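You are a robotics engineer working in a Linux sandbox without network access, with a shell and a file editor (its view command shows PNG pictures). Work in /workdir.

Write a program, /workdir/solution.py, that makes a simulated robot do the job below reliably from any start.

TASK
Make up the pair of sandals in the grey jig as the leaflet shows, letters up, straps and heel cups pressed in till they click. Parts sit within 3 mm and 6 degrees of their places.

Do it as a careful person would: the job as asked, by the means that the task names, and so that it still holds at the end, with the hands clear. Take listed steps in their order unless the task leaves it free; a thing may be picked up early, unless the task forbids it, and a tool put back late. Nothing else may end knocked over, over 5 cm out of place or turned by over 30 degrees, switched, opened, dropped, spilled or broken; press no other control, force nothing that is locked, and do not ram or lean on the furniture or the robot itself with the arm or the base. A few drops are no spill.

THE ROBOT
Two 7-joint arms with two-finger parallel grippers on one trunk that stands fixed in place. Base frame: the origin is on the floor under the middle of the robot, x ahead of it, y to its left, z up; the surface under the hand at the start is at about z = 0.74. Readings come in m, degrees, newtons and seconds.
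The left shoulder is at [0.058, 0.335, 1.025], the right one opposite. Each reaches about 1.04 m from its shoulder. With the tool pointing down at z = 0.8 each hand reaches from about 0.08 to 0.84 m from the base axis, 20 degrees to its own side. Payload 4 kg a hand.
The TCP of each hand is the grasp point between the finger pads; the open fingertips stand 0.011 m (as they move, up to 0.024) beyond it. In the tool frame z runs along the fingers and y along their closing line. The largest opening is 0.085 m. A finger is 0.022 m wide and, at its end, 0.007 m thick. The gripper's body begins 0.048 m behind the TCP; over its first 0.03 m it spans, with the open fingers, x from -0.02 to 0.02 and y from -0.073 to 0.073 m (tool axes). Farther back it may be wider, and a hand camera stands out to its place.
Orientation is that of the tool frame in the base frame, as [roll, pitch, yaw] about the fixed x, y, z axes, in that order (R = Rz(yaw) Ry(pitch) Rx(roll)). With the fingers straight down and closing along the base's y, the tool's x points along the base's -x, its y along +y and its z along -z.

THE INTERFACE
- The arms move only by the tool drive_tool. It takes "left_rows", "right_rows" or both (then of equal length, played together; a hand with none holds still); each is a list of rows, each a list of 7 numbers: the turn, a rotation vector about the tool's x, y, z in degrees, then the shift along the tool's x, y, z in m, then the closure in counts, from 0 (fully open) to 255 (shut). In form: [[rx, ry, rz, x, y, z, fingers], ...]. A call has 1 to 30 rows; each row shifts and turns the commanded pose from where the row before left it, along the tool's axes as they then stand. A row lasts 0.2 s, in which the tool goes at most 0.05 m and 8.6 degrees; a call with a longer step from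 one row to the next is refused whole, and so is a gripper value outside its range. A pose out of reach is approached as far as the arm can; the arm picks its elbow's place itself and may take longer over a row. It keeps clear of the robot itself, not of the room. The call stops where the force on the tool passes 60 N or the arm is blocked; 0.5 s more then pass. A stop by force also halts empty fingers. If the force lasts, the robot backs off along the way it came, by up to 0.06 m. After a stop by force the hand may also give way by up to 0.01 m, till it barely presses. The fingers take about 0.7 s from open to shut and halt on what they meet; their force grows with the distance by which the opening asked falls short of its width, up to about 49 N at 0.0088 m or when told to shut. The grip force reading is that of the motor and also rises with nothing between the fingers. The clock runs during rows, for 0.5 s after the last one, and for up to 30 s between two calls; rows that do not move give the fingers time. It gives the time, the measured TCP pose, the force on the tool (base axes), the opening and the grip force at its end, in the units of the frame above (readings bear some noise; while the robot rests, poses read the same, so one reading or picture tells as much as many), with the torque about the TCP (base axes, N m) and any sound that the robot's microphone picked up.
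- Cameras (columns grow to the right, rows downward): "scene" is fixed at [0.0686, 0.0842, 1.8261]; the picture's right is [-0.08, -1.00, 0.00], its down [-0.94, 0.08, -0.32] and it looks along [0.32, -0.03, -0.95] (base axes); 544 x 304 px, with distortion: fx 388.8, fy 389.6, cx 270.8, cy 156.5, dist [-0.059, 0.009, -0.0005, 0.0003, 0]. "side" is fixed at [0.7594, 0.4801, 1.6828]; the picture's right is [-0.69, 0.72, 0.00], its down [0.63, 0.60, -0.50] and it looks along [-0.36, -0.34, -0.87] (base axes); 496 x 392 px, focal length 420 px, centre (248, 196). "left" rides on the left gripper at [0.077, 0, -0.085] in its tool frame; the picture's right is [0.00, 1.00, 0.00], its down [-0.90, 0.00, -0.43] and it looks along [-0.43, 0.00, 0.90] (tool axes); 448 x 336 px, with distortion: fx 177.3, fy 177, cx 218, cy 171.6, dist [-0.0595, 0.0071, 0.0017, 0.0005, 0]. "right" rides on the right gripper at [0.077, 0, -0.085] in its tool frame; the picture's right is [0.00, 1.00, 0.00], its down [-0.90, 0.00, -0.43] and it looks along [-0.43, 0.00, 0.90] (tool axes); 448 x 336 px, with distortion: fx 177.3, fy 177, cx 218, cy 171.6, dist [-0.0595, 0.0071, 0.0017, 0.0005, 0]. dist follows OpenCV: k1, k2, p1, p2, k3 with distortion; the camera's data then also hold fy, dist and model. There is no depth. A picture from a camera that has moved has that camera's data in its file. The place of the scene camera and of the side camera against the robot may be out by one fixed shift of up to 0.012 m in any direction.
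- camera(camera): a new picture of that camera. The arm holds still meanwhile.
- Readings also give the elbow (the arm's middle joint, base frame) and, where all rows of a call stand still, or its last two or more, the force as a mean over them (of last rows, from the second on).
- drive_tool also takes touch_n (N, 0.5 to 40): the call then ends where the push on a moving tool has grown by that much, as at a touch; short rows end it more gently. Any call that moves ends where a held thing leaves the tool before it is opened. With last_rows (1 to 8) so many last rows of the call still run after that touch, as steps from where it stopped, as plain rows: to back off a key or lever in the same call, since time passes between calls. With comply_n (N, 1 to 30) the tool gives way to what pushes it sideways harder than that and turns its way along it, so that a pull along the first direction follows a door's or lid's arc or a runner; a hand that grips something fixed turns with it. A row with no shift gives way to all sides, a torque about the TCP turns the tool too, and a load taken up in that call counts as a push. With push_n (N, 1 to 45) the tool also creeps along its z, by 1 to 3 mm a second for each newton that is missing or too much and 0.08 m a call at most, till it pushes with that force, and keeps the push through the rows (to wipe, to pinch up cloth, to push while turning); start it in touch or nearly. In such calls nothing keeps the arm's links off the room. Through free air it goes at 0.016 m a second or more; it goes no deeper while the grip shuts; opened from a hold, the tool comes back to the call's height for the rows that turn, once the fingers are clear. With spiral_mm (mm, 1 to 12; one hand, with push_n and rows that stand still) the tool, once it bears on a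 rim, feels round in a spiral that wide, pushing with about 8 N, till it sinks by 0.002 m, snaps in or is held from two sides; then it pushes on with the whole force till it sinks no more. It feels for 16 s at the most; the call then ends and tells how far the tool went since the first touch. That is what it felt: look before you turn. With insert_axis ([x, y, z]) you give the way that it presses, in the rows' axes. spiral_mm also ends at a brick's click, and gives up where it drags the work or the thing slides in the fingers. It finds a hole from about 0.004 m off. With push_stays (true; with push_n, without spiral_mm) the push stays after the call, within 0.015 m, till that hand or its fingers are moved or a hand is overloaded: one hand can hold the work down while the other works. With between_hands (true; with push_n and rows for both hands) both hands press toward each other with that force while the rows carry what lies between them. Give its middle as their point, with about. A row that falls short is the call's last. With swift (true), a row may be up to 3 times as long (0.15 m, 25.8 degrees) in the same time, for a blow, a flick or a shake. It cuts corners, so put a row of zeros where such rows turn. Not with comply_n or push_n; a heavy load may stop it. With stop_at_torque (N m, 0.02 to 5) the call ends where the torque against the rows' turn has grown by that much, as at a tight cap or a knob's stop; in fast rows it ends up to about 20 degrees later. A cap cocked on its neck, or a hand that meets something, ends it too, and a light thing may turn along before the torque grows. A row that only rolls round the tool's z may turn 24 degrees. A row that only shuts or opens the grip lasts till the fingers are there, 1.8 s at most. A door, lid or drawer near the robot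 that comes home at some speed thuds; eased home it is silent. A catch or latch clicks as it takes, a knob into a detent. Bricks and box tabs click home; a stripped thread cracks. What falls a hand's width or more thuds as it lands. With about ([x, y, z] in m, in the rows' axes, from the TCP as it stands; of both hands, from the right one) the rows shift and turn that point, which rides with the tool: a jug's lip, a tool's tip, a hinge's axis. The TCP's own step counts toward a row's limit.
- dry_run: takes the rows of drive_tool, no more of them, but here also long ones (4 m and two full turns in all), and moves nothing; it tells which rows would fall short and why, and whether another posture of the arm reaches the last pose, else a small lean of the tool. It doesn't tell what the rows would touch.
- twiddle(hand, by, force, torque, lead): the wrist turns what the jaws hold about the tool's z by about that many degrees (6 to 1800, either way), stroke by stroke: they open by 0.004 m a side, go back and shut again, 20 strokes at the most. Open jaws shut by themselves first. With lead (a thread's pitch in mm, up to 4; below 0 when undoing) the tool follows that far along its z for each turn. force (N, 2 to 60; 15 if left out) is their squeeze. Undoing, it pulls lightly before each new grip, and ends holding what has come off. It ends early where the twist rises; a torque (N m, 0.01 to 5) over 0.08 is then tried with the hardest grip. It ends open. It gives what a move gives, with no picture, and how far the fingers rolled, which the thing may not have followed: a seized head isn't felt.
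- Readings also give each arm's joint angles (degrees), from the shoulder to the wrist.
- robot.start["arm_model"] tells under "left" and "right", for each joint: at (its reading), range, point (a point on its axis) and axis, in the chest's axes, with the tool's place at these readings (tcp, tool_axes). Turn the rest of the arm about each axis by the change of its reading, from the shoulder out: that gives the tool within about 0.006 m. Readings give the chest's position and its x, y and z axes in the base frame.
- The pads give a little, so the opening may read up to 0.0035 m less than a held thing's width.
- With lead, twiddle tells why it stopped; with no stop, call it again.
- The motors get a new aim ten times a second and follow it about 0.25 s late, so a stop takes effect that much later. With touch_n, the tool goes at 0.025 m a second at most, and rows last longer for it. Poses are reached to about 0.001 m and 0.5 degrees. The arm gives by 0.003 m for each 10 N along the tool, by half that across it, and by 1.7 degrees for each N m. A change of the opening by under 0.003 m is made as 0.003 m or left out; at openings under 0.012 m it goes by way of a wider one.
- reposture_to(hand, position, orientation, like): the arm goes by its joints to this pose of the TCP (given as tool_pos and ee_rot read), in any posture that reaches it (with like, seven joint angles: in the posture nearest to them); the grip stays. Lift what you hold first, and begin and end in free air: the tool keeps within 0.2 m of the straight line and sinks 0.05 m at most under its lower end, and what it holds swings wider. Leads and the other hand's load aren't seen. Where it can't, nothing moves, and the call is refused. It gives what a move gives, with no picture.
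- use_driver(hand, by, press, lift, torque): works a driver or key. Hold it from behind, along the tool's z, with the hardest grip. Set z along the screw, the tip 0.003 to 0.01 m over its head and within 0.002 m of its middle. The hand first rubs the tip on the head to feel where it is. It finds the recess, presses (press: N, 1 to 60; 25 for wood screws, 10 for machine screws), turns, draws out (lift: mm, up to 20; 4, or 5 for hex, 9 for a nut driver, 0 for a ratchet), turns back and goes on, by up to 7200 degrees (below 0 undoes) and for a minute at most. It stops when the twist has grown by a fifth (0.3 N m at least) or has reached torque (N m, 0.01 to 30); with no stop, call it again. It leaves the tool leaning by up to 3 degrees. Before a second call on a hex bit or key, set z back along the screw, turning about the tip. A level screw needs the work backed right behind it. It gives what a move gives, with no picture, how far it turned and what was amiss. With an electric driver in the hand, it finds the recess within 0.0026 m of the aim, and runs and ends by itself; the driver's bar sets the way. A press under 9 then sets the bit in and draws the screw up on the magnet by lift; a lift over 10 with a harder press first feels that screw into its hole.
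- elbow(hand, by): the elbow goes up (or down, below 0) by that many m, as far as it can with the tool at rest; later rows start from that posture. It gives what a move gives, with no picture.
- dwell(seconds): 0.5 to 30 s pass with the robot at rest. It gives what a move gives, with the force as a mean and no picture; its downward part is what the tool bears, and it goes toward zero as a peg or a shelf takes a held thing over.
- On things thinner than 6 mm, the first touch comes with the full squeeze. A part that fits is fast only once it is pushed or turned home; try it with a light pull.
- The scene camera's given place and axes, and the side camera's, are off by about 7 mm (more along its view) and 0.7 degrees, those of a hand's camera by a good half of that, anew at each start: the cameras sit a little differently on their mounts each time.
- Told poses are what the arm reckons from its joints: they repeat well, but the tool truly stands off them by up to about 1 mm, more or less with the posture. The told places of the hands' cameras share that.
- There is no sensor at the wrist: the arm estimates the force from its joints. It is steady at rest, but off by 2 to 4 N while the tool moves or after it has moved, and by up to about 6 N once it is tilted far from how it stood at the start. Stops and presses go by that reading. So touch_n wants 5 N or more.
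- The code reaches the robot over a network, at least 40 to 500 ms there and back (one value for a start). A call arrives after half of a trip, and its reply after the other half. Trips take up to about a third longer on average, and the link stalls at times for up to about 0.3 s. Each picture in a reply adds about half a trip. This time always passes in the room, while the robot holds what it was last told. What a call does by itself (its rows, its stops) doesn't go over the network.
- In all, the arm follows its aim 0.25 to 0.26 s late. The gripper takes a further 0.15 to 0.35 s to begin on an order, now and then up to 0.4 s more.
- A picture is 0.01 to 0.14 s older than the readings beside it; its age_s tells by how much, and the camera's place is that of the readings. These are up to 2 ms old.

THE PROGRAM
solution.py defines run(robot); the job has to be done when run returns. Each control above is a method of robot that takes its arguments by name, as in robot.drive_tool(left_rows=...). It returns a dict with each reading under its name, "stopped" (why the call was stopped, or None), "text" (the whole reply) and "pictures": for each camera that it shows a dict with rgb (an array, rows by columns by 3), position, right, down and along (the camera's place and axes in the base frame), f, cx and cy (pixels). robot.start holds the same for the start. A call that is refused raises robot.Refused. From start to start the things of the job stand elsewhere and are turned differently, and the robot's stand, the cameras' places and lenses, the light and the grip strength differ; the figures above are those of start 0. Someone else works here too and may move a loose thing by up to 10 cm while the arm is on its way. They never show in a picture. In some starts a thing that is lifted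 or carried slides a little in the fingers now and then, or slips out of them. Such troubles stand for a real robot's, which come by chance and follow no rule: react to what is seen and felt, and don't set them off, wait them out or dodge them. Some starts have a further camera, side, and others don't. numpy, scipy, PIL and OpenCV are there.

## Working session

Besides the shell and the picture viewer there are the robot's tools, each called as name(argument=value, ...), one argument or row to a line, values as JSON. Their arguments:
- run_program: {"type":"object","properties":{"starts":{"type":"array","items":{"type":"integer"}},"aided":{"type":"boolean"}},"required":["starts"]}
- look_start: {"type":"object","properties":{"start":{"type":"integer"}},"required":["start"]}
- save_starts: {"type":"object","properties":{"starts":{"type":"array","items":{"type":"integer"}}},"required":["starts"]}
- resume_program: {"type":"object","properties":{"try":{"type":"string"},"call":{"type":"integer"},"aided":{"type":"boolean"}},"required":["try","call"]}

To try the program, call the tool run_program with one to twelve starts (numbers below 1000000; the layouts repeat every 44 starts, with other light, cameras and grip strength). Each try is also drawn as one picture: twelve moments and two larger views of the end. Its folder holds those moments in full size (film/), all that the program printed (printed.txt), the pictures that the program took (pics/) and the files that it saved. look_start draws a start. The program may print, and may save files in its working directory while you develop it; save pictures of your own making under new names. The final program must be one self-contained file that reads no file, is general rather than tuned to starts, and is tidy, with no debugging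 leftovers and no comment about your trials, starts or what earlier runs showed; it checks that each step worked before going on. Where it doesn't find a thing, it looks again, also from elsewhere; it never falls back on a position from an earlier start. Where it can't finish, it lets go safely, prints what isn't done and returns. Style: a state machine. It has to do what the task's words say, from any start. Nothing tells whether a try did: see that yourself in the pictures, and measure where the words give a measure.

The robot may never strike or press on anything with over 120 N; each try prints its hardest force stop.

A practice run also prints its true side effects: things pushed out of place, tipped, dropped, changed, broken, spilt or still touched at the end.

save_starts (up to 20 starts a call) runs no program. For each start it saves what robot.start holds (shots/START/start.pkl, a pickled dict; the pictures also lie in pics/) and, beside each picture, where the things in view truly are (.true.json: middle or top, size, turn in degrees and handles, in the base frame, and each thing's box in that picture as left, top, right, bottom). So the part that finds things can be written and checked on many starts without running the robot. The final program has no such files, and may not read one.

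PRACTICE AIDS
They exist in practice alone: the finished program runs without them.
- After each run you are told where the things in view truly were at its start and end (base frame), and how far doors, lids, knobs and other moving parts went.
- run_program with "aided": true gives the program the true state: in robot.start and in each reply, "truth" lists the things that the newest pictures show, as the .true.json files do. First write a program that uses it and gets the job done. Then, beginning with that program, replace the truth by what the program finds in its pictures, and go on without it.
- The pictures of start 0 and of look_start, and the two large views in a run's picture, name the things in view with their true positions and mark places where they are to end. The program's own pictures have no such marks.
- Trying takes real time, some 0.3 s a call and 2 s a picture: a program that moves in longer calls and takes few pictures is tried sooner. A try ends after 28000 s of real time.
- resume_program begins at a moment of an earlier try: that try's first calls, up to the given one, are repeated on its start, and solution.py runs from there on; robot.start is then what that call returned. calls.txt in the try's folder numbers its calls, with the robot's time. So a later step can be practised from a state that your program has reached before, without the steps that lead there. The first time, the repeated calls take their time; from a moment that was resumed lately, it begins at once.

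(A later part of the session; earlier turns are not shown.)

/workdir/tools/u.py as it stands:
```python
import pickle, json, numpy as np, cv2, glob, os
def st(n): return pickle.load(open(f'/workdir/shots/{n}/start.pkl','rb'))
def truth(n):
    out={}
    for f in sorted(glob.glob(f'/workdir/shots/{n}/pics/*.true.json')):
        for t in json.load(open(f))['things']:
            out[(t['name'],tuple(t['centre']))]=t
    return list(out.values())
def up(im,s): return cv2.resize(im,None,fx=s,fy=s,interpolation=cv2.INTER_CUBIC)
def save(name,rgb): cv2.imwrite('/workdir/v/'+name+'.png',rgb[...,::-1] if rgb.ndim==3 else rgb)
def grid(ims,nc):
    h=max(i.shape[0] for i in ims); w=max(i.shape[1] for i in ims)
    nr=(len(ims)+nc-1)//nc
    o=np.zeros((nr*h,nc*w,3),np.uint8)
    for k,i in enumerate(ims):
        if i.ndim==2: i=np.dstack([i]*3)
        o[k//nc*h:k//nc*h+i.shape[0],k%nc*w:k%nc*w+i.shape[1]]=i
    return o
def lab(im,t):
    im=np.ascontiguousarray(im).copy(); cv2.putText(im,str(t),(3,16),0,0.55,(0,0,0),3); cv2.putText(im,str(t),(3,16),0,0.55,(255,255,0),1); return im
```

```bash
cd /workdir/tools; cat > lay.py <<'E'
from u import *
from collections import defaultdict
D=defaultdict(list)
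for n in range(44):
    T=truth(n); d=st(n)
    o=[t for t in T if 'outsole' in t['name']]
    c=np.mean([t['centre'] for t in o],0) if len(o)==2 else None
    c=np.round((c[:2]-[0.035,0.01])/0.05)*0.05+[0.035,0.01]
    print(n,c,len(T),'side' in d['pictures'],[t['yaw'] for t in o],d['pictures']['left']['rgb'].shape,d['pictures']['left']['f'],d['pictures']['right']['f'],d['pictures']['scene']['rgb'].shape,d['pictures']['scene']['f'],d['pictures']['scene']['position'])
    for t in T:
        p=np.round((np.array(t['centre'])-[c[0],c[1],0.74])*1000).astype(int)
        D[t['name']].append((n,*p.tolist(),int(t['yaw']),t['tilt']))
for k,v in D.items():
    print(k,len(v))
    g=defaultdict(list)
    for r in v: g[r[1:]].append(r[0])
    print('  ',' '.join(f"{a}x{len(b)}" if len(b)>1 else f"{b[0]}:{a}".replace(' ','') for a,b in sorted(g.items(),key=lambda ab:(ab[0][4],ab[0][1]))))
E
python3 lay.py
```

```text
0 [0.535 0.06 ] 16 True [0.0, 0.0] (336, 448, 3) 177.3 177.3 (304, 544, 3) 388.8 [0.0686 0.0842 1.8261]
1 [ 0.585 -0.09 ] 16 True [0.0, 0.0] (336, 448, 3) 177.3 177.3 (304, 544, 3) 393.1 [ 0.0077 -0.0954  1.8276]
2 [0.585 0.06 ] 16 True [0.0, 0.0] (336, 448, 3) 177.3 177.3 (304, 544, 3) 388.8 [ 0.2267 -0.1152  1.8694]
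3 [0.535 0.01 ] 16 True [0.0, 0.0] (336, 448, 3) 177.3 177.3 (304, 544, 3) 393.1 [ 5.2000e-03 -1.2000e-03  1.8293e+00]
4 [0.585 0.01 ] 16 True [0.0, 0.0] (336, 448, 3) 177.3 177.3 (304, 544, 3) 393.1 [-0.0773 -0.0186  2.1172]
5 [0.685 0.06 ] 16 True [0.0, 0.0] (336, 448, 3) 177.3 177.3 (304, 544, 3) 299.0 [0.6547 0.2994 1.8099]
6 [ 0.635 -0.04 ] 16 True [0.0, 0.0] (336, 448, 3) 177.3 177.3 (304, 544, 3) 314.4 [ 0.6674 -0.0515  1.8493]
7 [0.685 0.01 ] 16 True [0.0, 0.0] (336, 448, 3) 177.3 177.3 (304, 544, 3) 302.0 [0.7622 0.1343 1.8409]
8 [0.635 0.06 ] 16 True [0.0, 0.0] (336, 448, 3) 177.3 177.3 (304, 544, 3) 393.1 [0.112  0.2433 2.2113]
9 [0.635 0.01 ] 16 True [0.0, 0.0] (336, 448, 3) 177.3 177.3 (304, 544, 3) 373.9 [ 0.2875 -0.0611  1.8892]
10 [ 0.585 -0.04 ] 16 True [0.0, 0.0] (336, 448, 3) 177.3 177.3 (304, 544, 3) 374.9 [ 0.6151 -0.0156  1.8806]
11 [0.585 0.01 ] 16 True [0.0, 0.0] (336, 448, 3) 177.3 177.3 (304, 544, 3) 393.1 [1.0580e-01 1.0000e-04 1.8726e+00]
12 [0.635 0.01 ] 16 True [0.0, 0.0] (336, 448, 3) 177.3 177.3 (304, 544, 3) 344.1 [0.7198 0.1661 1.8611]
13 [0.635 0.01 ] 16 True [0.0, 0.0] (336, 448, 3) 177.3 177.3 (304, 544, 3) 311.1 [0.2889 0.0019 1.875 ]
14 [ 0.535 -0.04 ] 16 True [0.0, 0.0] (336, 448, 3) 177.3 177.3 (304, 544, 3) 393.1 [ 0.1039 -0.1588  1.8604]
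15 [ 0.685 -0.09 ] 16 True [0.0, 0.0] (336, 448, 3) 177.3 177.3 (304, 544, 3) 393.1 [0.7966 0.1311 2.208 ]
16 [0.585 0.01 ] 16 True [0.0, 0.0] (336, 448, 3) 177.3 177.3 (304, 544, 3) 393.1 [0.1366 0.014  1.8657]
17 [0.535 0.11 ] 16 True [0.0, 0.0] (336, 448, 3) 177.3 177.3 (304, 544, 3) 335.6 [0.2266 0.1184 1.8793]
18 [0.635 0.11 ] 16 True [0.0, 0.0] (336, 448, 3) 177.3 177.3 (304, 544, 3) 329.7 [0.6985 0.3114 1.8503]
19 [ 0.535 -0.04 ] 16 True [0.0, 0.0] (336, 448, 3) 177.3 177.3 (304, 544, 3) 393.1 [-0.0356  0.0288  1.8225]
20 [ 0.635 -0.09 ] 16 True [0.0, 0.0] (336, 448, 3) 177.3 177.3 (304, 544, 3) 366.2 [1.2800e-01 1.8000e-03 1.8139e+00]
21 [0.535 0.01 ] 16 True [0.0, 0.0] (336, 448, 3) 177.3 177.3 (304, 544, 3) 389.2 [ 2.2440e-01 -2.0000e-04  1.8564e+00]
22 [ 0.585 -0.09 ] 16 True [0.0, 0.0] (336, 448, 3) 177.3 177.3 (304, 544, 3) 385.5 [ 0.0904 -0.1108  1.8286]
23 [ 0.485 -0.04 ] 16 True [0.0, 0.0] (336, 448, 3) 177.3 177.3 (304, 544, 3) 387.8 [ 0.0065 -0.2026  1.8188]
24 [0.635 0.11 ] 16 True [0.0, 0.0] (336, 448, 3) 177.3 177.3 (304, 544, 3) 291.3 [0.6433 0.3548 1.8391]
25 [ 0.485 -0.09 ] 16 True [0.0, 0.0] (336, 448, 3) 177.3 177.3 (304, 544, 3) 319.2 [ 0.3072 -0.2458  1.8709]
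26 [ 0.635 -0.09 ] 16 True [0.0, 0.0] (336, 448, 3) 177.3 177.3 (304, 544, 3) 393.1 [ 0.1326 -0.0333  1.8521]
27 [0.685 0.06 ] 16 True [0.0, 0.0] (336, 448, 3) 177.3 177.3 (304, 544, 3) 387.2 [ 0.162  -0.0433  1.7999]
28 [ 0.685 -0.09 ] 16 True [0.0, 0.0] (336, 448, 3) 177.3 177.3 (304, 544, 3) 288.7 [ 0.3197 -0.3899  1.8292]
29 [0.685 0.06 ] 16 True [0.0, 0.0] (336, 448, 3) 177.3 177.3 (304, 544, 3) 382.8 [0.2155 0.4089 2.1367]
30 [ 0.635 -0.09 ] 16 True [0.0, 0.0] (336, 448, 3) 177.3 177.3 (304, 544, 3) 261.1 [0.6138 0.0547 1.8663]
31 [ 0.635 -0.04 ] 16 True [0.0, 0.0] (336, 448, 3) 177.3 177.3 (304, 544, 3) 348.9 [0.2678 0.0364 1.8482]
32 [0.535 0.11 ] 16 True [0.0, 0.0] (336, 448, 3) 177.3 177.3 (304, 544, 3) 387.7 [0.056  0.2494 1.8434]
33 [0.535 0.06 ] 16 True [0.0, 0.0] (336, 448, 3) 177.3 177.3 (304, 544, 3) 393.1 [ 0.0736 -0.0597  1.8089]
34 [ 0.585 -0.09 ] 16 True [0.0, 0.0] (336, 448, 3) 177.3 177.3 (304, 544, 3) 370.1 [ 0.2044 -0.0537  1.8593]
35 [0.585 0.06 ] 16 True [0.0, 0.0] (336, 448, 3) 177.3 177.3 (304, 544, 3) 369.2 [ 0.104  -0.1064  1.7983]
36 [0.485 0.01 ] 16 True [0.0, 0.0] (336, 448, 3) 177.3 177.3 (304, 544, 3) 393.1 [-0.0173  0.0365  1.8221]
37 [0.535 0.06 ] 16 True [0.0, 0.0] (336, 448, 3) 177.3 177.3 (304, 544, 3) 358.5 [0.2156 0.0249 1.8948]
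38 [ 0.585 -0.04 ] 16 True [0.0, 0.0] (336, 448, 3) 177.3 177.3 (304, 544, 3) 389.6 [ 0.1528 -0.0657  1.8314]
39 [ 0.635 -0.09 ] 16 True [0.0, 0.0] (336, 448, 3) 177.3 177.3 (304, 544, 3) 393.1 [ 0.6111 -0.0131  1.8913]
40 [0.685 0.01 ] 16 True [0.0, 0.0] (336, 448, 3) 177.3 177.3 (304, 544, 3) 384.5 [0.804  0.0369 1.8703]
41 [0.485 0.01 ] 16 True [0.0, 0.0] (336, 448, 3) 177.3 177.3 (304, 544, 3) 370.6 [ 0.1247 -0.2506  1.8232]
42 [0.635 0.01 ] 16 True [0.0, 0.0] (336, 448, 3) 177.3 177.3 (304, 544, 3) 359.9 [ 0.1712 -0.054   1.8318]
43 [ 0.535 -0.04 ] 16 True [0.0, 0.0] (336, 448, 3) 177.3 177.3 (304, 544, 3) 293.0 [ 0.6197 -0.1931  1.898 ]
left sandal outsole 44
   (0, 190, 30, 0, 0)x44
left sandal midsole 44
   40:(0,278,23,0,0) 16:(-4,282,23,1,0) 13:(-4,284,23,-4,0) 39:(-2,285,23,0,0) 41:(-8,285,23,0,0) 10:(-4,288,23,-4,0) 35:(-10,289,23,0,0) 26:(-4,291,23,0,0) (0, 292, 23, 0, 0)x26 36:(-9,294,23,-1,0) 5:(0,295,23,1,0) 24:(-7,295,23,-7,0) 11:(-2,297,23,7,0) 37:(-2,297,23,-4,0) 31:(-10,299,23,-4,0) 8:(-8,301,23,-3,0) 15:(-9,302,23,-2,0) 30:(-8,303,23,1,0) 33:(-10,304,23,-1,0)
left sandal footbed 44
   20:(-9,384,24,-4,0) 32:(-3,387,24,3,0) 42:(-1,387,24,0,0) 14:(0,388,24,-1,0) 13:(-3,389,24,7,0) 18:(-3,390,24,1,0) 1:(-8,391,24,-5,0) 15:(-7,391,24,1,0) 0:(-5,392,24,-2,0) 12:(-2,392,24,1,0) 25:(-3,392,24,6,0) 3:(-7,393,24,1,0) (0, 394, 24, 0, 0)x23 4:(-5,394,24,-4,0) 7:(-9,394,24,-4,0) 21:(-1,396,24,5,0) 23:(-10,396,24,3,0) 11:(-9,397,24,0,0) 31:(-8,399,24,2,0) 35:(-4,399,24,0,0) 43:(-1,378,22,-1,20) 40:(-2,381,23,-1,21)
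orange heel cushion 88
   29:(-193,-458,5,120,0) 21:(-142,-456,5,-37,0) 22:(-226,-456,5,-22,0) 23:(-126,-456,5,21,0) 3:(-184,-455,5,-27,0) 5:(-195,-455,5,131,0) 33:(-204,-455,5,53,0) 39:(-219,-453,5,170,0) 36:(-125,-450,5,-76,0) 43:(-222,-448,5,-19,0) 42:(-228,-441,5,-48,0) 9:(-161,-416,20,119,0) 34:(-163,-416,20,-54,0) 13:(-148,-402,20,147,0) 1:(-225,-386,5,70,0) 37:(-159,-341,20,-109,0) 41:(-221,-334,5,34,0) 26:(-157,-330,20,-160,0) 12:(-218,-325,5,-91,0) 25:(-213,-270,5,172,0) 27:(-218,-244,5,-142,0) 7:(-169,-242,20,-11,0) 14:(-168,-238,20,114,0) 8:(-147,-228,20,91,0) 30:(-180,-198,20,-159,0) 38:(-219,-194,5,142,0) 19:(-167,-192,20,30,0) 31:(-227,-192,5,-71,0) 16:(-171,-191,20,90,0) 4:(-151,-188,20,-36,0) 32:(-174,-166,20,-84,0) 11:(-173,-138,5,-150,0) 15:(-203,-106,5,32,0) 0:(-45,-92,17,-75,0) 24:(-39,-70,17,-20,0) 16:(-87,-45,17,-11,0) 31:(-39,-21,17,-81,0) 43:(-32,26,17,-69,0) 27:(-77,50,17,-18,0) 38:(-86,62,17,68,0) 2:(-227,111,5,-61,0) 25:(-152,120,17,21,0) 35:(-204,134,5,-143,0) 12:(-203,137,5,-155,0) 41:(-149,139,5,-63,0) 7:(-222,155,5,134,0) 18:(-225,197,5,-75,0) 3:(-159,220,20,-36,0) 8:(-221,224,5,-59,0) 5:(-180,225,20,7,0) 19:(-162,237,20,6,0) 37:(-224,264,5,11,0) 9:(-220,265,5,-44,0) 21:(-226,298,5,35,0) 11:(-223,307,5,2,0) 0:(-213,318,5,-61,0) 13:(-214,367,5,123,0) 33:(-227,369,5,-124,0) 4:(-221,376,5,49,0) 28:(-214,376,5,-119,0) 29:(-216,396,5,100,0) 40:(-157,400,20,163,0) 26:(-130,403,20,-99,0) 14:(-226,409,5,-180,0) 42:(-218,410,5,99,0) 6:(-133,422,20,30,0) 17:(-220,451,5,-62,0) 15:(-8,454,5,-175,0) 20:(31,457,5,2,0) 24:(-34,458,5,-21,0) 10:(-174,460,5,94,0) 30:(-53,461,5,92,0) 22:(-169,463,5,-168,0) 32:(-107,463,5,-38,0) 34:(-150,464,5,-99,0) 1:(-140,465,5,98,0) 36:(-119,466,5,-57,0) 39:(-136,468,5,-58,0) 40:(-103,-27,19,-88,10) 17:(-213,-347,9,-7,23)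 18:(-155,-444,12,-180,50) 6:(-209,-423,12,164,53) 35:(-200,-443,12,20,56) 20:(-192,-443,12,168,60) 28:(-117,-186,11,82,96) 10:(-96,-438,5,-105,180) 2:(-99,-207,5,-76,180) 23:(-164,465,5,6,180)
right sandal outsole 44
   (0, -190, 30, 0, 0)x44
right sandal midsole 44
   42:(-1,-305,23,-2,0) 18:(-3,-302,23,0,0) 23:(-1,-295,23,6,0) 20:(-9,-293,23,1,0) (0, -292, 23, 0, 0)x28 40:(-1,-291,23,-6,0) 7:(-2,-289,23,3,0) 25:(-3,-289,23,-3,0) 12:(-5,-288,23,-4,0) 26:(-8,-287,23,-2,0) 29:(-6,-285,23,5,0) 21:(-2,-283,23,2,0) 13:(-5,-282,23,-3,0) 8:(-4,-281,23,-2,0) 39:(-9,-279,23,-2,0) 16:(-9,-278,23,-1,0) 38:(-8,-277,23,-1,0)
right sandal footbed 44
   1:(-5,-397,24,-5,0) 8:(-4,-396,24,0,0) 16:(-2,-396,24,0,0) (0, -394, 24, 0, 0)x23 25:(-8,-394,24,-2,0) 30:(-5,-394,24,5,0) 7:(-5,-391,24,-3,0) 27:(-10,-391,24,5,0) 33:(-4,-391,24,-1,0) 5:(-2,-390,24,3,0) 29:(-4,-390,24,4,0) 38:(-4,-390,24,-4,0) 40:(-1,-390,24,-2,0) 14:(-1,-388,24,2,0) 4:(-8,-387,24,4,0) 6:(-8,-387,24,-2,0) 28:(-1,-386,24,4,0) 19:(0,-385,24,-1,0) 34:(-3,-385,24,4,0) 24:(-5,-381,24,1,0) 12:(-1,-383,23,3,21) 15:(-2,-380,23,0,21)
red strap 88
   (-162, -181, 26, -90, 3)x8 (-162, 179, 26, -90, 3)x5 39:(-198,-208,24,-147,7) 12:(-104,275,19,-159,50) 28:(-209,-168,13,162,56) 28:(-168,61,16,9,58) 8:(-216,-186,15,0,69) 30:(-189,-435,16,-130,71) 43:(104,-500,7,55,90) 10:(-210,-433,7,19,90) 14:(-225,-407,7,165,90) 13:(-232,-361,7,164,90) 40:(-219,-166,7,-25,90) 27:(21,-124,19,-94,90) 34:(-171,-123,7,15,90) 41:(-183,-123,7,20,90) 16:(74,-122,7,133,90) 17:(-199,-116,7,-71,90) 7:(-222,-107,7,-102,90) 25:(-216,-106,7,-55,90) 36:(-198,-103,7,142,90) 4:(-194,-101,7,-105,90) 5:(-191,-99,7,162,90) 32:(-194,-99,7,-6,90) 0:(-206,-98,7,175,90) 24:(-205,-97,7,-49,90) 12:(-200,-96,7,-164,90) 18:(92,-87,7,23,90) 38:(-204,-83,7,-153,90) 9:(-225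,-76,7,177,90) 31:(-195,-63,7,161,90) 42:(-216,-63,7,6,90) 3:(-207,-51,7,-27,90) 22:(-191,-38,7,-31,90) 15:(-228,-36,7,-165,90) 11:(-198,-35,7,-25,90) 10:(-191,-34,7,-168,90) 23:(-221,-29,7,-71,90) 35:(-196,-27,7,117,90) 43:(-194,-15,7,-68,90) 26:(-200,-6,7,-169,90) 22:(94,3,7,166,90) 1:(-227,23,7,177,90) 2:(-196,36,7,125,90) 33:(-199,36,7,-153,90) 13:(-223,46,7,129,90) 39:(-190,54,7,-23,90) 15:(-224,61,7,144,90) 6:(-204,65,7,39,90) 11:(-192,69,7,151,90) 16:(-193,78,7,-12,90) 42:(-190,79,7,154,90) 19:(-214,92,7,4,90) 35:(-208,92,7,-104,90) 27:(-229,93,7,-179,90) 29:(-198,102,7,-147,90) 20:(-205,104,7,-103,90) 34:(-193,106,7,165,90) 21:(-209,109,7,73,90) 36:(-183,118,7,-31,90) 0:(-177,127,7,-56,90) 23:(64,127,7,-178,90) 4:(-208,138,7,14,90) 1:(-195,139,7,53,90) 33:(-226,139,7,172,90) 17:(-106,156,7,-136,90) 19:(-215,170,7,-2,90) 20:(-225,182,7,-130,90) 31:(-230,222,7,-177,90) 6:(-228,263,7,-173,90) 14:(-204,330,22,176,90) 40:(-171,474,7,163,90) 9:(-127,479,7,-137,90) 37:(-169,480,7,180,90) 3:(-119,481,7,-27,90) 26:(-68,495,7,-149,90) 2:(89,82,10,5,97)
yellow strap 88
   (-162, -231, 30, -90, 3)x13 (-162, 229, 30, -90, 3)x8 14:(-198,-321,26,-6,35) 4:(-96,289,19,-171,45) 5:(-219,-299,13,-180,63) 26:(-139,150,16,112,65) 40:(-136,152,16,118,67) 43:(-180,84,13,-180,68) 0:(-206,-395,18,-8,69) 6:(-169,136,15,90,70) 17:(-182,-434,17,-120,73) 34:(-213,-185,17,178,78) 29:(-136,439,17,60,80) 4:(-225,-469,7,177,90) 38:(-229,-368,7,133,90) 31:(-227,-351,7,-142,90) 7:(-230,-199,7,-174,90) 33:(-203,-133,7,104,90) 11:(-219,-132,7,171,90) 42:(-209,-128,7,-87,90) 3:(-201,-126,7,-118,90) 16:(-171,-126,7,76,90) 30:(-199,-126,7,138,90) 28:(-203,-113,7,-14,90) 35:(-201,-111,7,-108,90) 21:(-216,-107,7,-126,90) 43:(-201,-106,7,-42,90) 6:(-207,-105,7,-17,90) 8:(-227,-96,7,160,90) 19:(-195,-93,7,176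,90) 39:(-231,-81,7,176,90) 1:(-196,-74,7,73,90) 27:(-199,-41,7,63,90) 32:(-207,-38,7,-154,90) 40:(-192,-36,7,-102,90) 2:(-158,-27,19,-163,90) 18:(-202,-10,7,173,90) 7:(-210,-7,7,-119,90) 25:(-211,-6,7,-118,90) 9:(-232,11,7,174,90) 12:(-196,16,7,148,90) 19:(-198,16,7,95,90) 8:(-216,69,7,5,90) 5:(-201,89,7,-41,90) 10:(-195,98,7,-29,90) 24:(-152,98,19,-50,90) 37:(-194,100,7,-22,90) 30:(-226,112,7,150,90) 38:(-207,113,7,135,90) 23:(-195,121,7,86,90) 3:(-200,126,7,46,90) 41:(-227,126,7,-178,90) 18:(-203,130,7,52,90) 36:(-198,199,22,-10,90) 2:(-236,282,7,-175,90) 42:(-232,286,7,155,90) 1:(-232,299,7,156,90) 16:(-203,340,22,171,90) 20:(-194,384,22,-178,90) 13:(-223,428,7,-151,90) 39:(-218,448,7,-70,90) 17:(-122,458,7,26,90) 15:(-90,468,7,16,90) 12:(-96,473,7,153,90) 22:(18,476,7,93,90) 28:(53,479,7,-29,90) 11:(-201,480,7,-139,90) 32:(-196,45,10,174,95) 25:(-123,-156,12,32,101)
blue strap 88
   (-162, -282, 35, -90, 3)x43 (-162, 278, 35, -90, 3)x44 5:(-161,-278,35,-90,4)
green heel cup 88
   (-162, -345, 28, -90, 0)x39 29:(-206,-127,24,150,0) 26:(-193,-126,24,-115,0) 27:(-177,-122,24,-94,0) 37:(-207,-105,24,-58,0) 16:(-187,-22,24,-148,0) 41:(-203,29,24,-51,0) 31:(-200,100,24,-24,0) 17:(-195,132,24,-53,0) (-162, 345, 28, -90, 0)x33 2:(-162,468,24,-103,0) 19:(-132,469,24,81,0) 37:(-101,472,24,167,0) 18:(-52,476,24,2,0) 28:(-114,477,24,38,0) 14:(-187,478,24,146,0) 8:(-74,479,24,1,0) 16:(-169,457,23,125,7)
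```

```bash
cd /workdir; mkdir -p dev; cat > dev/lib0.py <<'E'
import numpy as np, pickle, os, time
from scipy.spatial.transform import Rotation as Rot
def Rz(a): return Rot.from_euler('z',a,degrees=True).as_matrix()
def Ry(a): return Rot.from_euler('y',a,degrees=True).as_matrix()
def Rx(a): return Rot.from_euler('x',a,degrees=True).as_matrix()
DOWN=np.diag([-1.,1,-1])
CAM=np.array([0.077,0,-0.085]); ALONG=np.array([-0.431,0,0.9024])
class Bot:
    def __init__(s,robot):
        s.r=robot; s.last=robot.start; s.g={'left':0,'right':0}; s.pics=[]
        s.cmd={h:s.pose(h) for h in s.g}
    def pose(s,h):
        return np.array(s.last[h+'_tool_pos'],float),Rot.from_euler('xyz',s.last[h+'_ee_rot'],degrees=True).as_matrix()
    def rows(s,p0,R0,p1,R1,g,step=0.045,ang=8):
        rv=Rot.from_matrix(R0.T@R1).as_rotvec()
        n=max(1,int(np.ceil(max(np.linalg.norm(p1-p0)/step,np.degrees(np.linalg.norm(rv))/ang))))
        out=[];R=R0
        for i in range(n):
            out.append([*np.degrees(rv/n).tolist(),*(R.T@(p1-p0)/n).tolist(),g]); R=R@Rot.from_rotvec(rv/n).as_matrix()
        return out
    def go(s,h,p=None,R=None,g=None,step=0.045,ang=8,v=True,**kw):
        p0,R0=s.cmd[h]
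        p=p0 if p is None else np.array(p,float); R=R0 if R is None else R
        if g is not None: s.g[h]=g
        rows=s.rows(p0,R0,p,R,s.g[h],step,ang)
        for i in range(0,len(rows),30):
            s.last=s.r.drive_tool(**{h+'_rows':rows[i:i+30]},**kw)
            if s.last['stopped']: break
        s.cmd[h]=(p,R) if not s.last['stopped'] and 'push_n' not in kw else s.pose(h)
        q,Q=s.pose(h)
        if v: print(h,'t',s.last['time'],'at',q,'err',np.round((q-p)*1000,1),np.round(np.degrees(Rot.from_matrix(Q@R.T).as_rotvec()),2),'F',s.last[h+'_contact_force'],'w',s.last[h+'_width'],s.last[h+'_grasp_force'],s.last['stopped'],s.last.get('sound'),list(s.last.get('pictures',{})))
        return s.last
    def snap(s,c,tag=''):
        r=s.r.camera(camera=c); p=dict(r['pictures'][c]); p['tag']=tag; p['cam']=c
        for h in ('left','right'):
            p[h]=(r.get(h+'_tool_pos',s.last[h+'_tool_pos']),r.get(h+'_ee_rot',s.last[h+'_ee_rot']),s.last[h+'_width'],s.last[h+'_joint angles'])
        p['truth']=r.get('truth'); s.pics.append(p); return r
    def view(s,h,target,dist,yaw,tilt=25.5,tag='',**kw):
        R=Rz(yaw)@Ry(-(tilt-25.5))@DOWN
        s.go(h,np.array(target)-R@(CAM+dist*ALONG),R,**kw); return s.snap(h,tag)
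    def dump(s): pickle.dump(s.pics,open('pics.pkl','wb'))
E
cat > dev/e1.py <<'E'
def run(robot):
    b=Bot(robot); print(os.getcwd(),os.path.exists('/workdir/dev'),os.cpu_count())
    J=np.array([0.535,0.06,0.74])
    b.go('right',[0.45,-0.35,1.05]); print(b.last['text']); print(list(b.last))
    r=b.view('left',J+[0.22,0,0.1],0.28,0,55,'leaf'); print(r['text'],list(r))
    for y in (0.09,-0.09):
        for x,z in((0.26,0.16),(0.20,0.07)):
            b.view('left',J+[x,y,z],0.18,0,50,'leaf',touch_n=10)
    b.go('left',J+[0,0,0.15],DOWN)
    b.snap('left')
    b.go('left',J+[0.04,0,0.06],DOWN)
    b.snap('left')
    b.dump()
E
cat dev/lib0.py dev/e1.py > solution.py
```

```text
(no output)
```

run_program(
  starts=[0],
  aided=true,
)

```text
start 0: the program ran to its end; ended at 33 s after 15 calls; force stops 0; side effects: none; picture: runs/005_start0/film.png
truly, at the start (base frame, m): left sandal outsole middle [0.535, 0.25, 0.77], turned 0.0 degrees; left sandal midsole middle [0.535, 0.352, 0.763], turned 0.0 degrees; left sandal footbed middle [0.53, 0.452, 0.764], turned -2.0 degrees; orange heel cushion middle [0.322, 0.378, 0.745], turned -61.0 degrees; right sandal outsole middle [0.535, -0.13, 0.77], turned 0.0 degrees; right sandal midsole middle [0.535, -0.232, 0.763], turned 0.0 degrees; right sandal footbed middle [0.535, -0.334, 0.764], turned 0.0 degrees; orange heel cushion middle [0.49, -0.032, 0.757], turned -75.0 degrees; red strap middle [0.358, 0.187, 0.747], turned -56.0 degrees; yellow strap middle [0.373, 0.289, 0.77], turned -90.0 degrees; blue strap middle [0.373, 0.338, 0.775], turned -90.0 degrees; green heel cup middle [0.373, 0.405, 0.768], turned -90.0 degrees; red strap middle [0.329, -0.038, 0.747], turned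 175.0 degrees; yellow strap middle [0.329, -0.335, 0.758], turned -8.0 degrees; blue strap middle [0.373, -0.222, 0.775], turned -90.0 degrees; green heel cup middle [0.373, -0.285, 0.768], turned -90.0 degrees
truly, at the end (base frame, m): left sandal outsole middle [0.535, 0.25, 0.77], turned 0.0 degrees; left sandal midsole middle [0.535, 0.352, 0.763], turned 0.0 degrees; left sandal footbed middle [0.53, 0.452, 0.764], turned -2.0 degrees; orange heel cushion middle [0.322, 0.378, 0.745], turned -61.0 degrees; right sandal outsole middle [0.535, -0.13, 0.77], turned 0.0 degrees; right sandal midsole middle [0.535, -0.232, 0.763], turned 0.0 degrees; right sandal footbed middle [0.535, -0.334, 0.764], turned 0.0 degrees; orange heel cushion middle [0.49, -0.032, 0.757], turned -75.0 degrees; red strap middle [0.358, 0.187, 0.747], turned -56.0 degrees; yellow strap middle [0.373, 0.289, 0.77], turned -90.0 degrees; blue strap middle [0.373, 0.338, 0.775], turned -90.0 degrees; green heel cup middle [0.373, 0.405, 0.768], turned -90.0 degrees; red strap middle [0.329, -0.038, 0.747], turned 175.0 degrees; yellow strap middle [0.329, -0.335, 0.758], turned -8.0 degrees; blue strap middle [0.373, -0.222, 0.775], turned -90.0 degrees; green heel cup middle [0.373, -0.285, 0.768], turned -90.0 degrees
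/workdir/runs/005_start0 True 2
right t 1.4 at [ 0.4493 -0.3503  1.0503] err [-0.7 -0.3  0.3] [ 0.2 -0.2  0.1] F [-0.3, -0.2, -0.4] w 0.0851 0.1 None None []
time: 1.4
left_tool_pos: [0.4817, 0.2518, 1.0143]
left_ee_rot: [-179.9, 0.1, -180.0]
left_contact_force: [-0.6, 0.7, 0.4]
left_torque: [-0.02, 0.02, -0.06]
left_width: 0.0851
left_grasp_force: 0.3
left_joint angles: [-18.0, 23.2, -41.0, 89.6, 15.6, 73.1, 154.7]
left_elbow: [0.2121, 0.3871, 1.4129]
right_tool_pos: [0.4493, -0.3503, 1.0503]
right_ee_rot: [179.8, 0.2, -179.9]
right_contact_force: [-0.3, -0.2, -0.4]
right_torque: [-0.02, 0.06, 0.04]
right_width: 0.0851
right_grasp_force: 0.1
right_joint angles: [-40.4, 17.5, -49.4, 91.5, 13.3, 77.0, 169.4]
right_elbow: [0.1481, -0.415, 1.4279]
right joints allow a turn about the tool's z of: [360.0, -50.0]
chest position: [-0.0, 0.0, 1.0248]
chest axes: [[1.0, 0.0, 0.0], [0.0, 1.0, 0.0], [0.0, 0.0, 1.0]]
['stopped', 'text', 'time', 'left_tool_pos', 'left_ee_rot', 'left_contact_force', 'left_torque', 'left_width', 'left_grasp_force', 'left_joint angles', 'left_elbow', 'right_tool_pos', 'right_ee_rot', 'right_contact_force', 'right_torque', 'right_width', 'right_grasp_force', 'right_joint angles', 'right_elbow', "right joints allow a turn about the tool's z of", 'chest position', 'chest axes', 'truth', 'pictures']
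left t 3.2 at [0.6343 0.0598 0.9649] err [-0.1 -0.2  0.5] [-0.26  0.1   0.15] F [-1.9, 1.9, -2.4] w 0.0851 0.1 None None []
taken ['stopped', 'text', 'taken', 'truth', 'pictures']
left t 10.4 at [0.7625 0.1504 0.9693] err [ 0.1  0.4 -0.9] [-0.27  0.1   0.18] F [-0.6, -2.2, -1.8] w 0.0851 0.1 None None []
left t 15.5 at [0.7019 0.1494 0.8804] err [-0.5 -0.6  0.2] [-0.18 -0.    0.12] F [-1.0, -0.8, -1.7] w 0.0851 0.0 None None []
left t 24.8 at [ 0.7627 -0.0303  0.9706] err [ 0.3 -0.3  0.4] [-0.27  0.1   0.08] F [-1.4, -0.7, -2.6] w 0.0851 0.2 None None []
left t 29.9 at [ 0.7025 -0.0306  0.8806] err [ 0.1 -0.6  0.4] [-0.27 -0.    0.08] F [-1.1, -0.5, -1.1] w 0.0851 0.1 None None []
left t 31.8 at [0.5355 0.0596 0.8906] err [ 0.5 -0.4  0.6] [-0.4 -0.5 -0.2] F [-0.2, -0.5, -0.9] w 0.0851 0.1 None None []
left t 33.2 at [0.5751 0.0594 0.7998] err [ 0.1 -0.6 -0.2] [-0.1  0.  -0.1] F [-1.3, -1.4, -1.8] w 0.0851 0.0 None None []
```

```bash
cd /workdir/tools; ls ../runs/005_start0 ../runs/005_start0/*/; cat ../runs/005_start0/calls.txt | cut -c1-200; python3 -c "
from u import *
P=pickle.load(open('../runs/005_start0/pics.pkl','rb'))
save('a',grid([up(p['rgb'][::-1,::-1][70:],2) for p in P[1:5]],2))
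save('b',grid([up(p['rgb'][::-1,::-1],2) for p in [P[0]]+P[5:]],2))
"
```

```text
../runs/005_start0:
calls.txt
film
film.png
pics
pics.pkl
printed.txt
solution.py

../runs/005_start0/film/:
00_0s.png
01_0s.png
02_10s.png
03_10s.png
04_16s.png
05_16s.png
06_25s.png
07_25s.png
08_30s.png
09_30s.png
10_33s.png
11_33s.png

../runs/005_start0/pics/:
000_left.json
000_left.png
000_right.json
000_right.png
000_scene.json
000_scene.png
000_side.json
000_side.png
003_left.json
003_left.png
006_left.json
006_left.png
009_left.json
009_left.png
012_left.json
012_left.png
015_left.json
015_left.png
017_left.json
017_left.png
019_left.json
019_left.png
1 1.4 s drive_tool
2 3.2 s drive_tool
3 3.4 s camera
4 10.4 s drive_tool
5 10.5 s camera
6 15.5 s drive_tool
7 15.7 s camera
8 24.8 s drive_tool
9 24.9 s camera
10 29.9 s drive_tool
11 30.1 s camera
12 31.8 s drive_tool
13 31.9 s camera
14 33.2 s drive_tool
15 33.3 s camera
```

View /workdir/v/a.png

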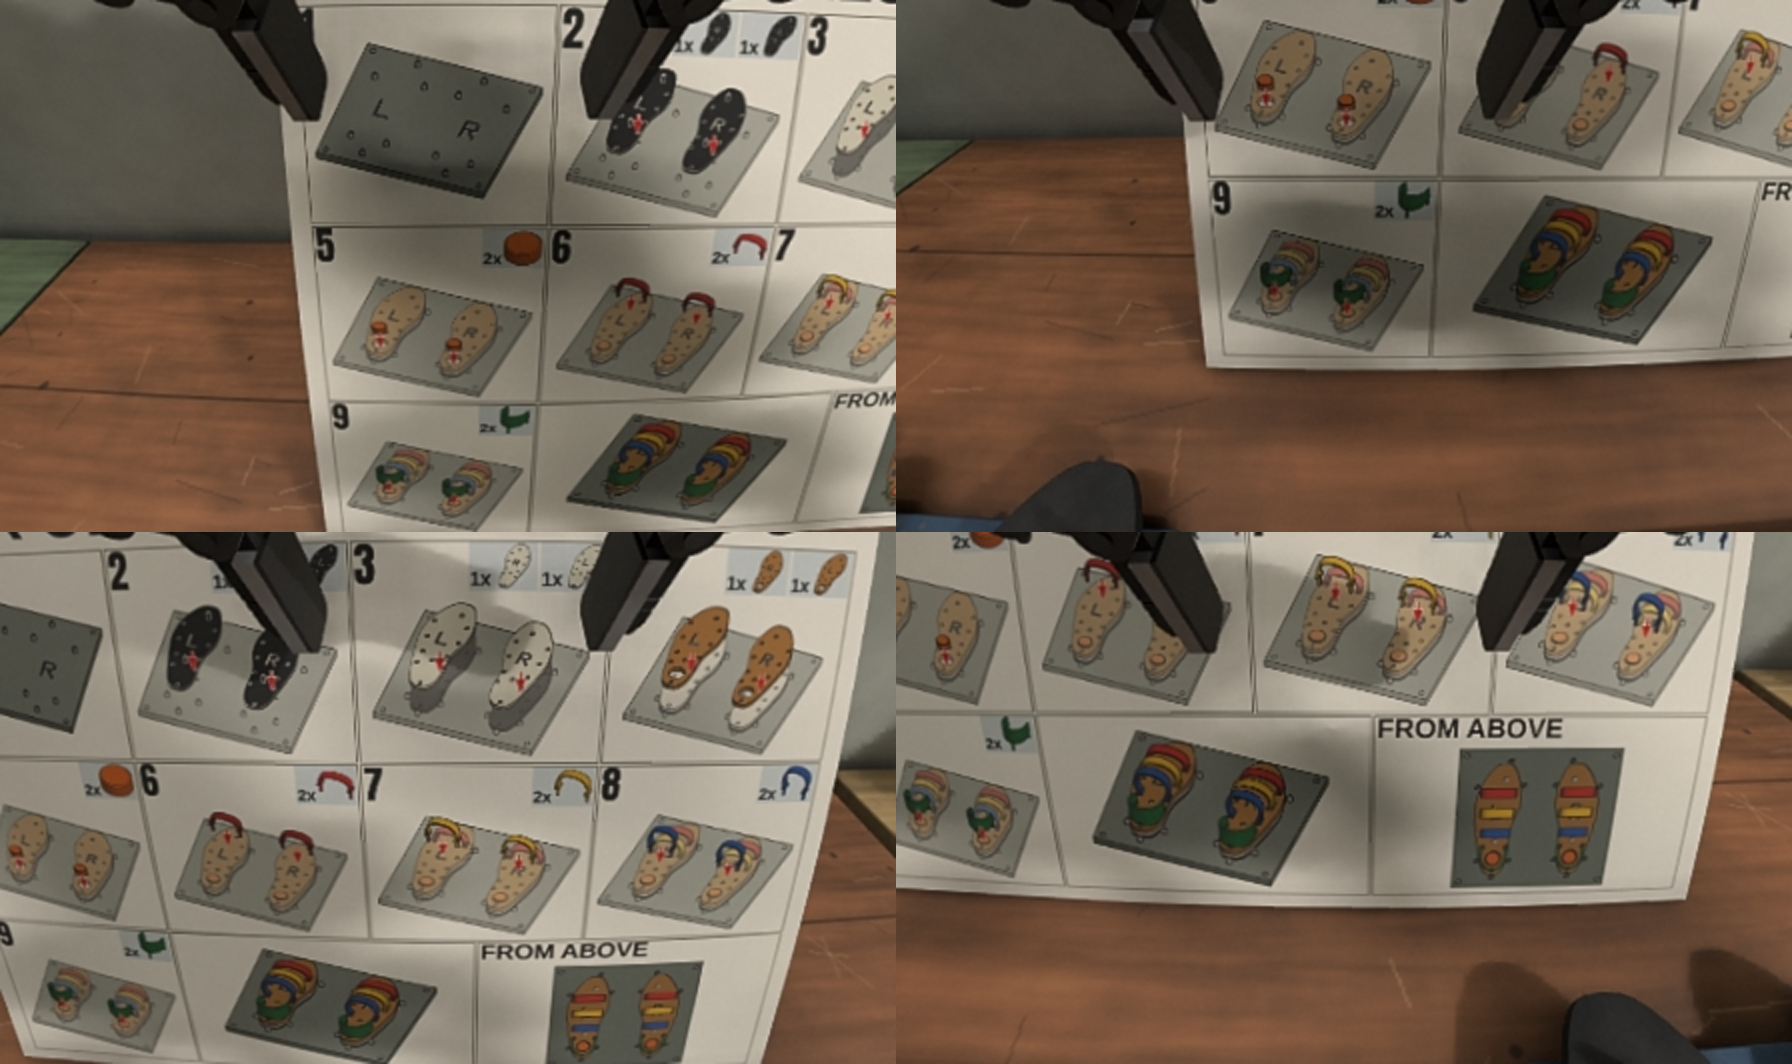

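View /workdir/v/b.png

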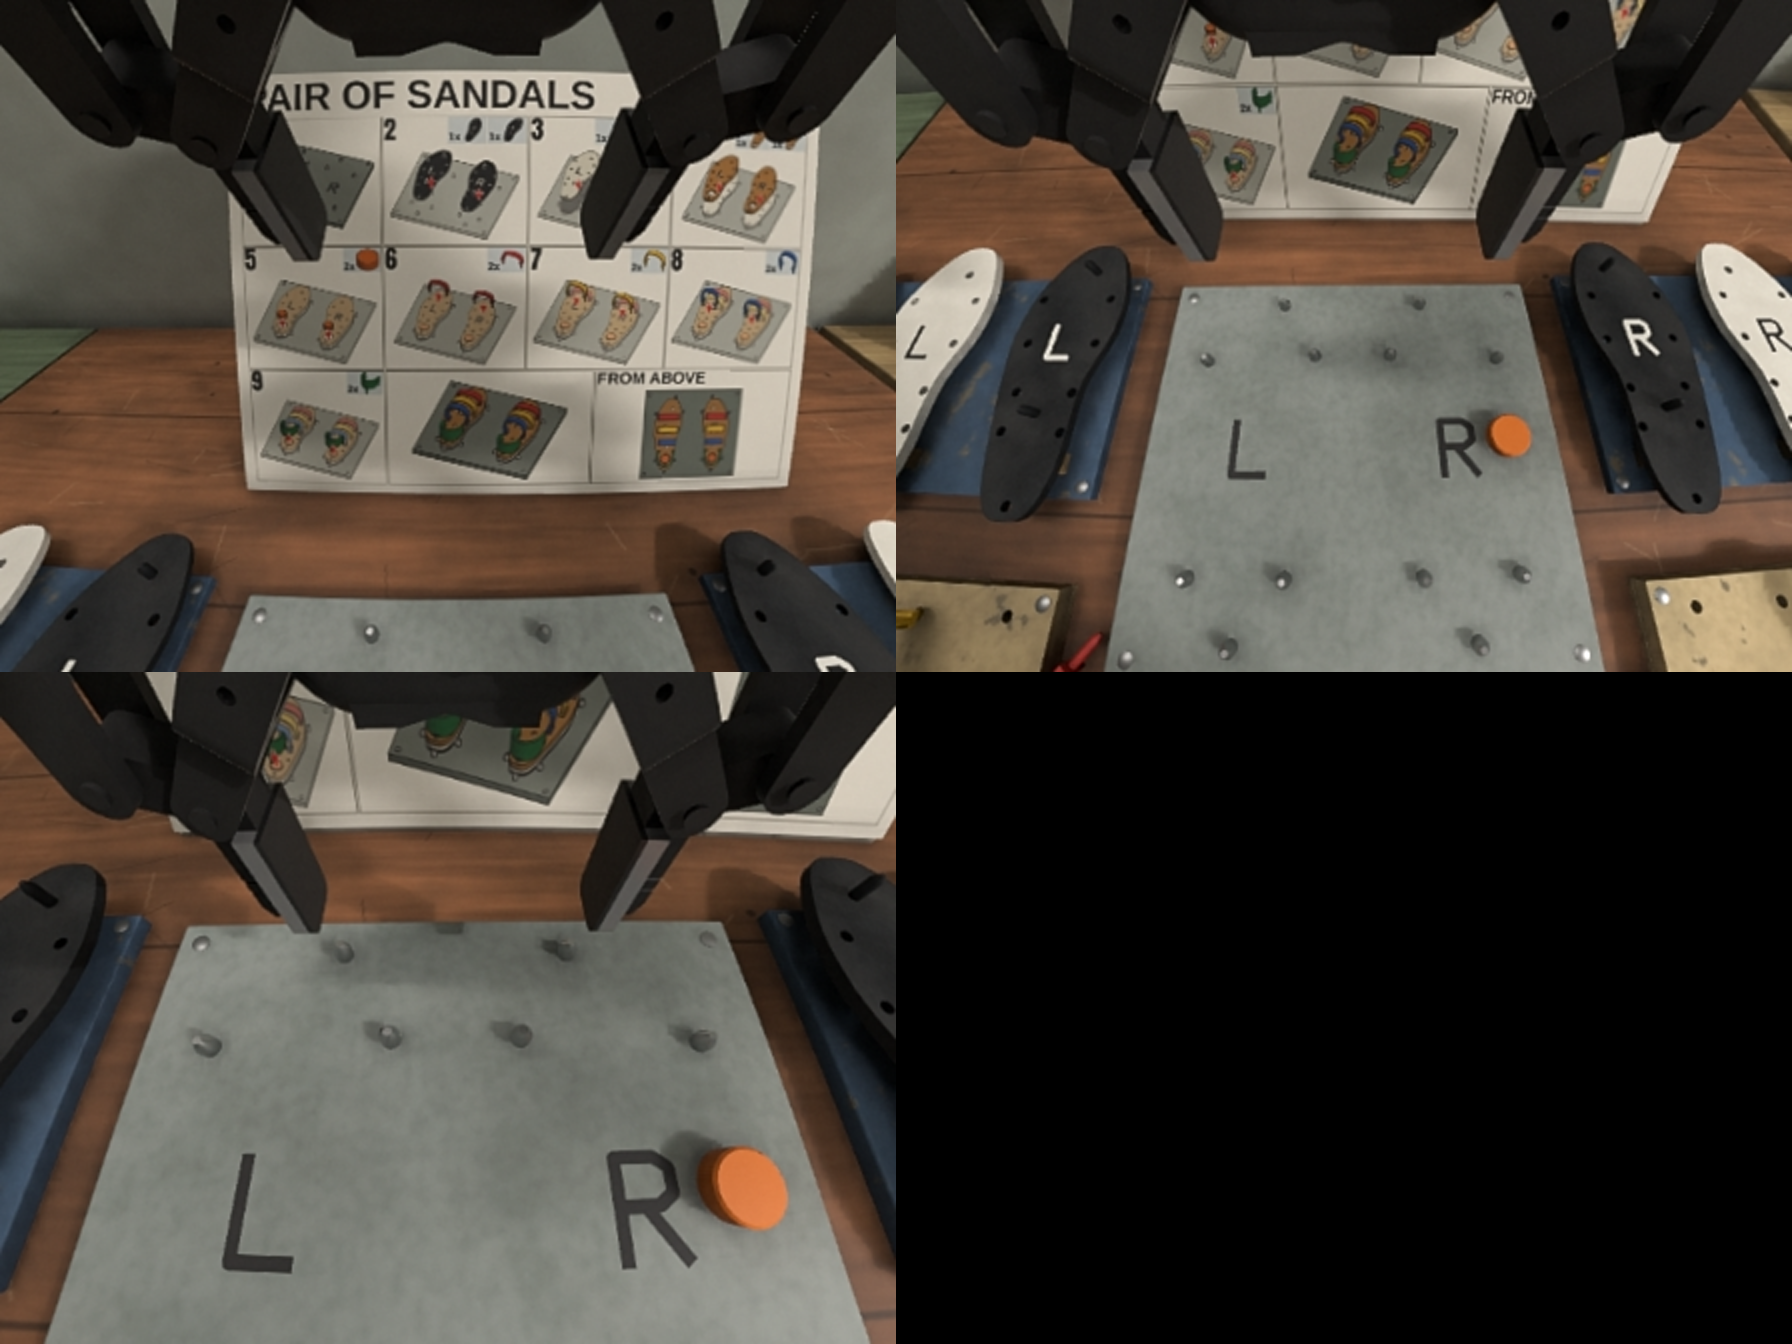

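```bash
cd /workdir; cat > dev/e2.py <<'E'
def run(robot):
    b=Bot(robot)
    J=np.array([0.585,0.06,0.74])
    b.go('right',[0.45,-0.40,1.05])
    h='left'
    def V(t,d,yaw,tilt,tag):
        R=Rz(yaw)@Ry(-(tilt-25.5))@DOWN
        p=np.array(t)-R@(CAM+d*ALONG)
        p0,R0=b.cmd[h]
        if p[2]<0.84 or p0[2]<0.84:
            b.go(h,[*p0[:2],max(p0[2],0.86)],v=False); b.go(h,[*p[:2],max(p[2],0.86)],R,v=False)
        b.go(h,p,R,v=False); b.last=robot.dwell(seconds=0.5); b.snap(h,tag)
        q,Q=b.pose(h)
        print(tag,np.round(p,3),np.round((q-p)*1000,1),np.round(np.degrees(Rot.from_matrix(Q@R.T).as_rotvec()),1),b.last['left_joint angles'],b.last.get("left joints allow a turn about the tool's z of"))
    for yaw in (0,45,90,135,180,90,-30):
        V(J,0.24,yaw,15 if yaw<100 else 0,'jig')
    for yaw in (0,90):
        for y in (0.19,0.292,0.394):
            V(J+[0,y,0.025],0.135,yaw,0,'sole')
    V(J+[0,0.19,0.025],0.15,90,45,'sole')
    V(J+[-0.162,0.22,0.015],0.2,0,0,'holder')
    V(J+[-0.162,0.36,0.015],0.2,0,0,'holder')
    V([0.389,0.096,0.747],0.14,35,0,'red')
    V([0.349,0.342,0.747],0.17,90,0,'yellow')
    for yaw in (0,45,90,135,180):
        V([0.423,0.528,0.764],0.13 if yaw in(0,180) else 0.18,yaw,40,'cup')
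    b.dump()
E
cat dev/lib0.py dev/e2.py > solution.py
```

```text
(no output)
```

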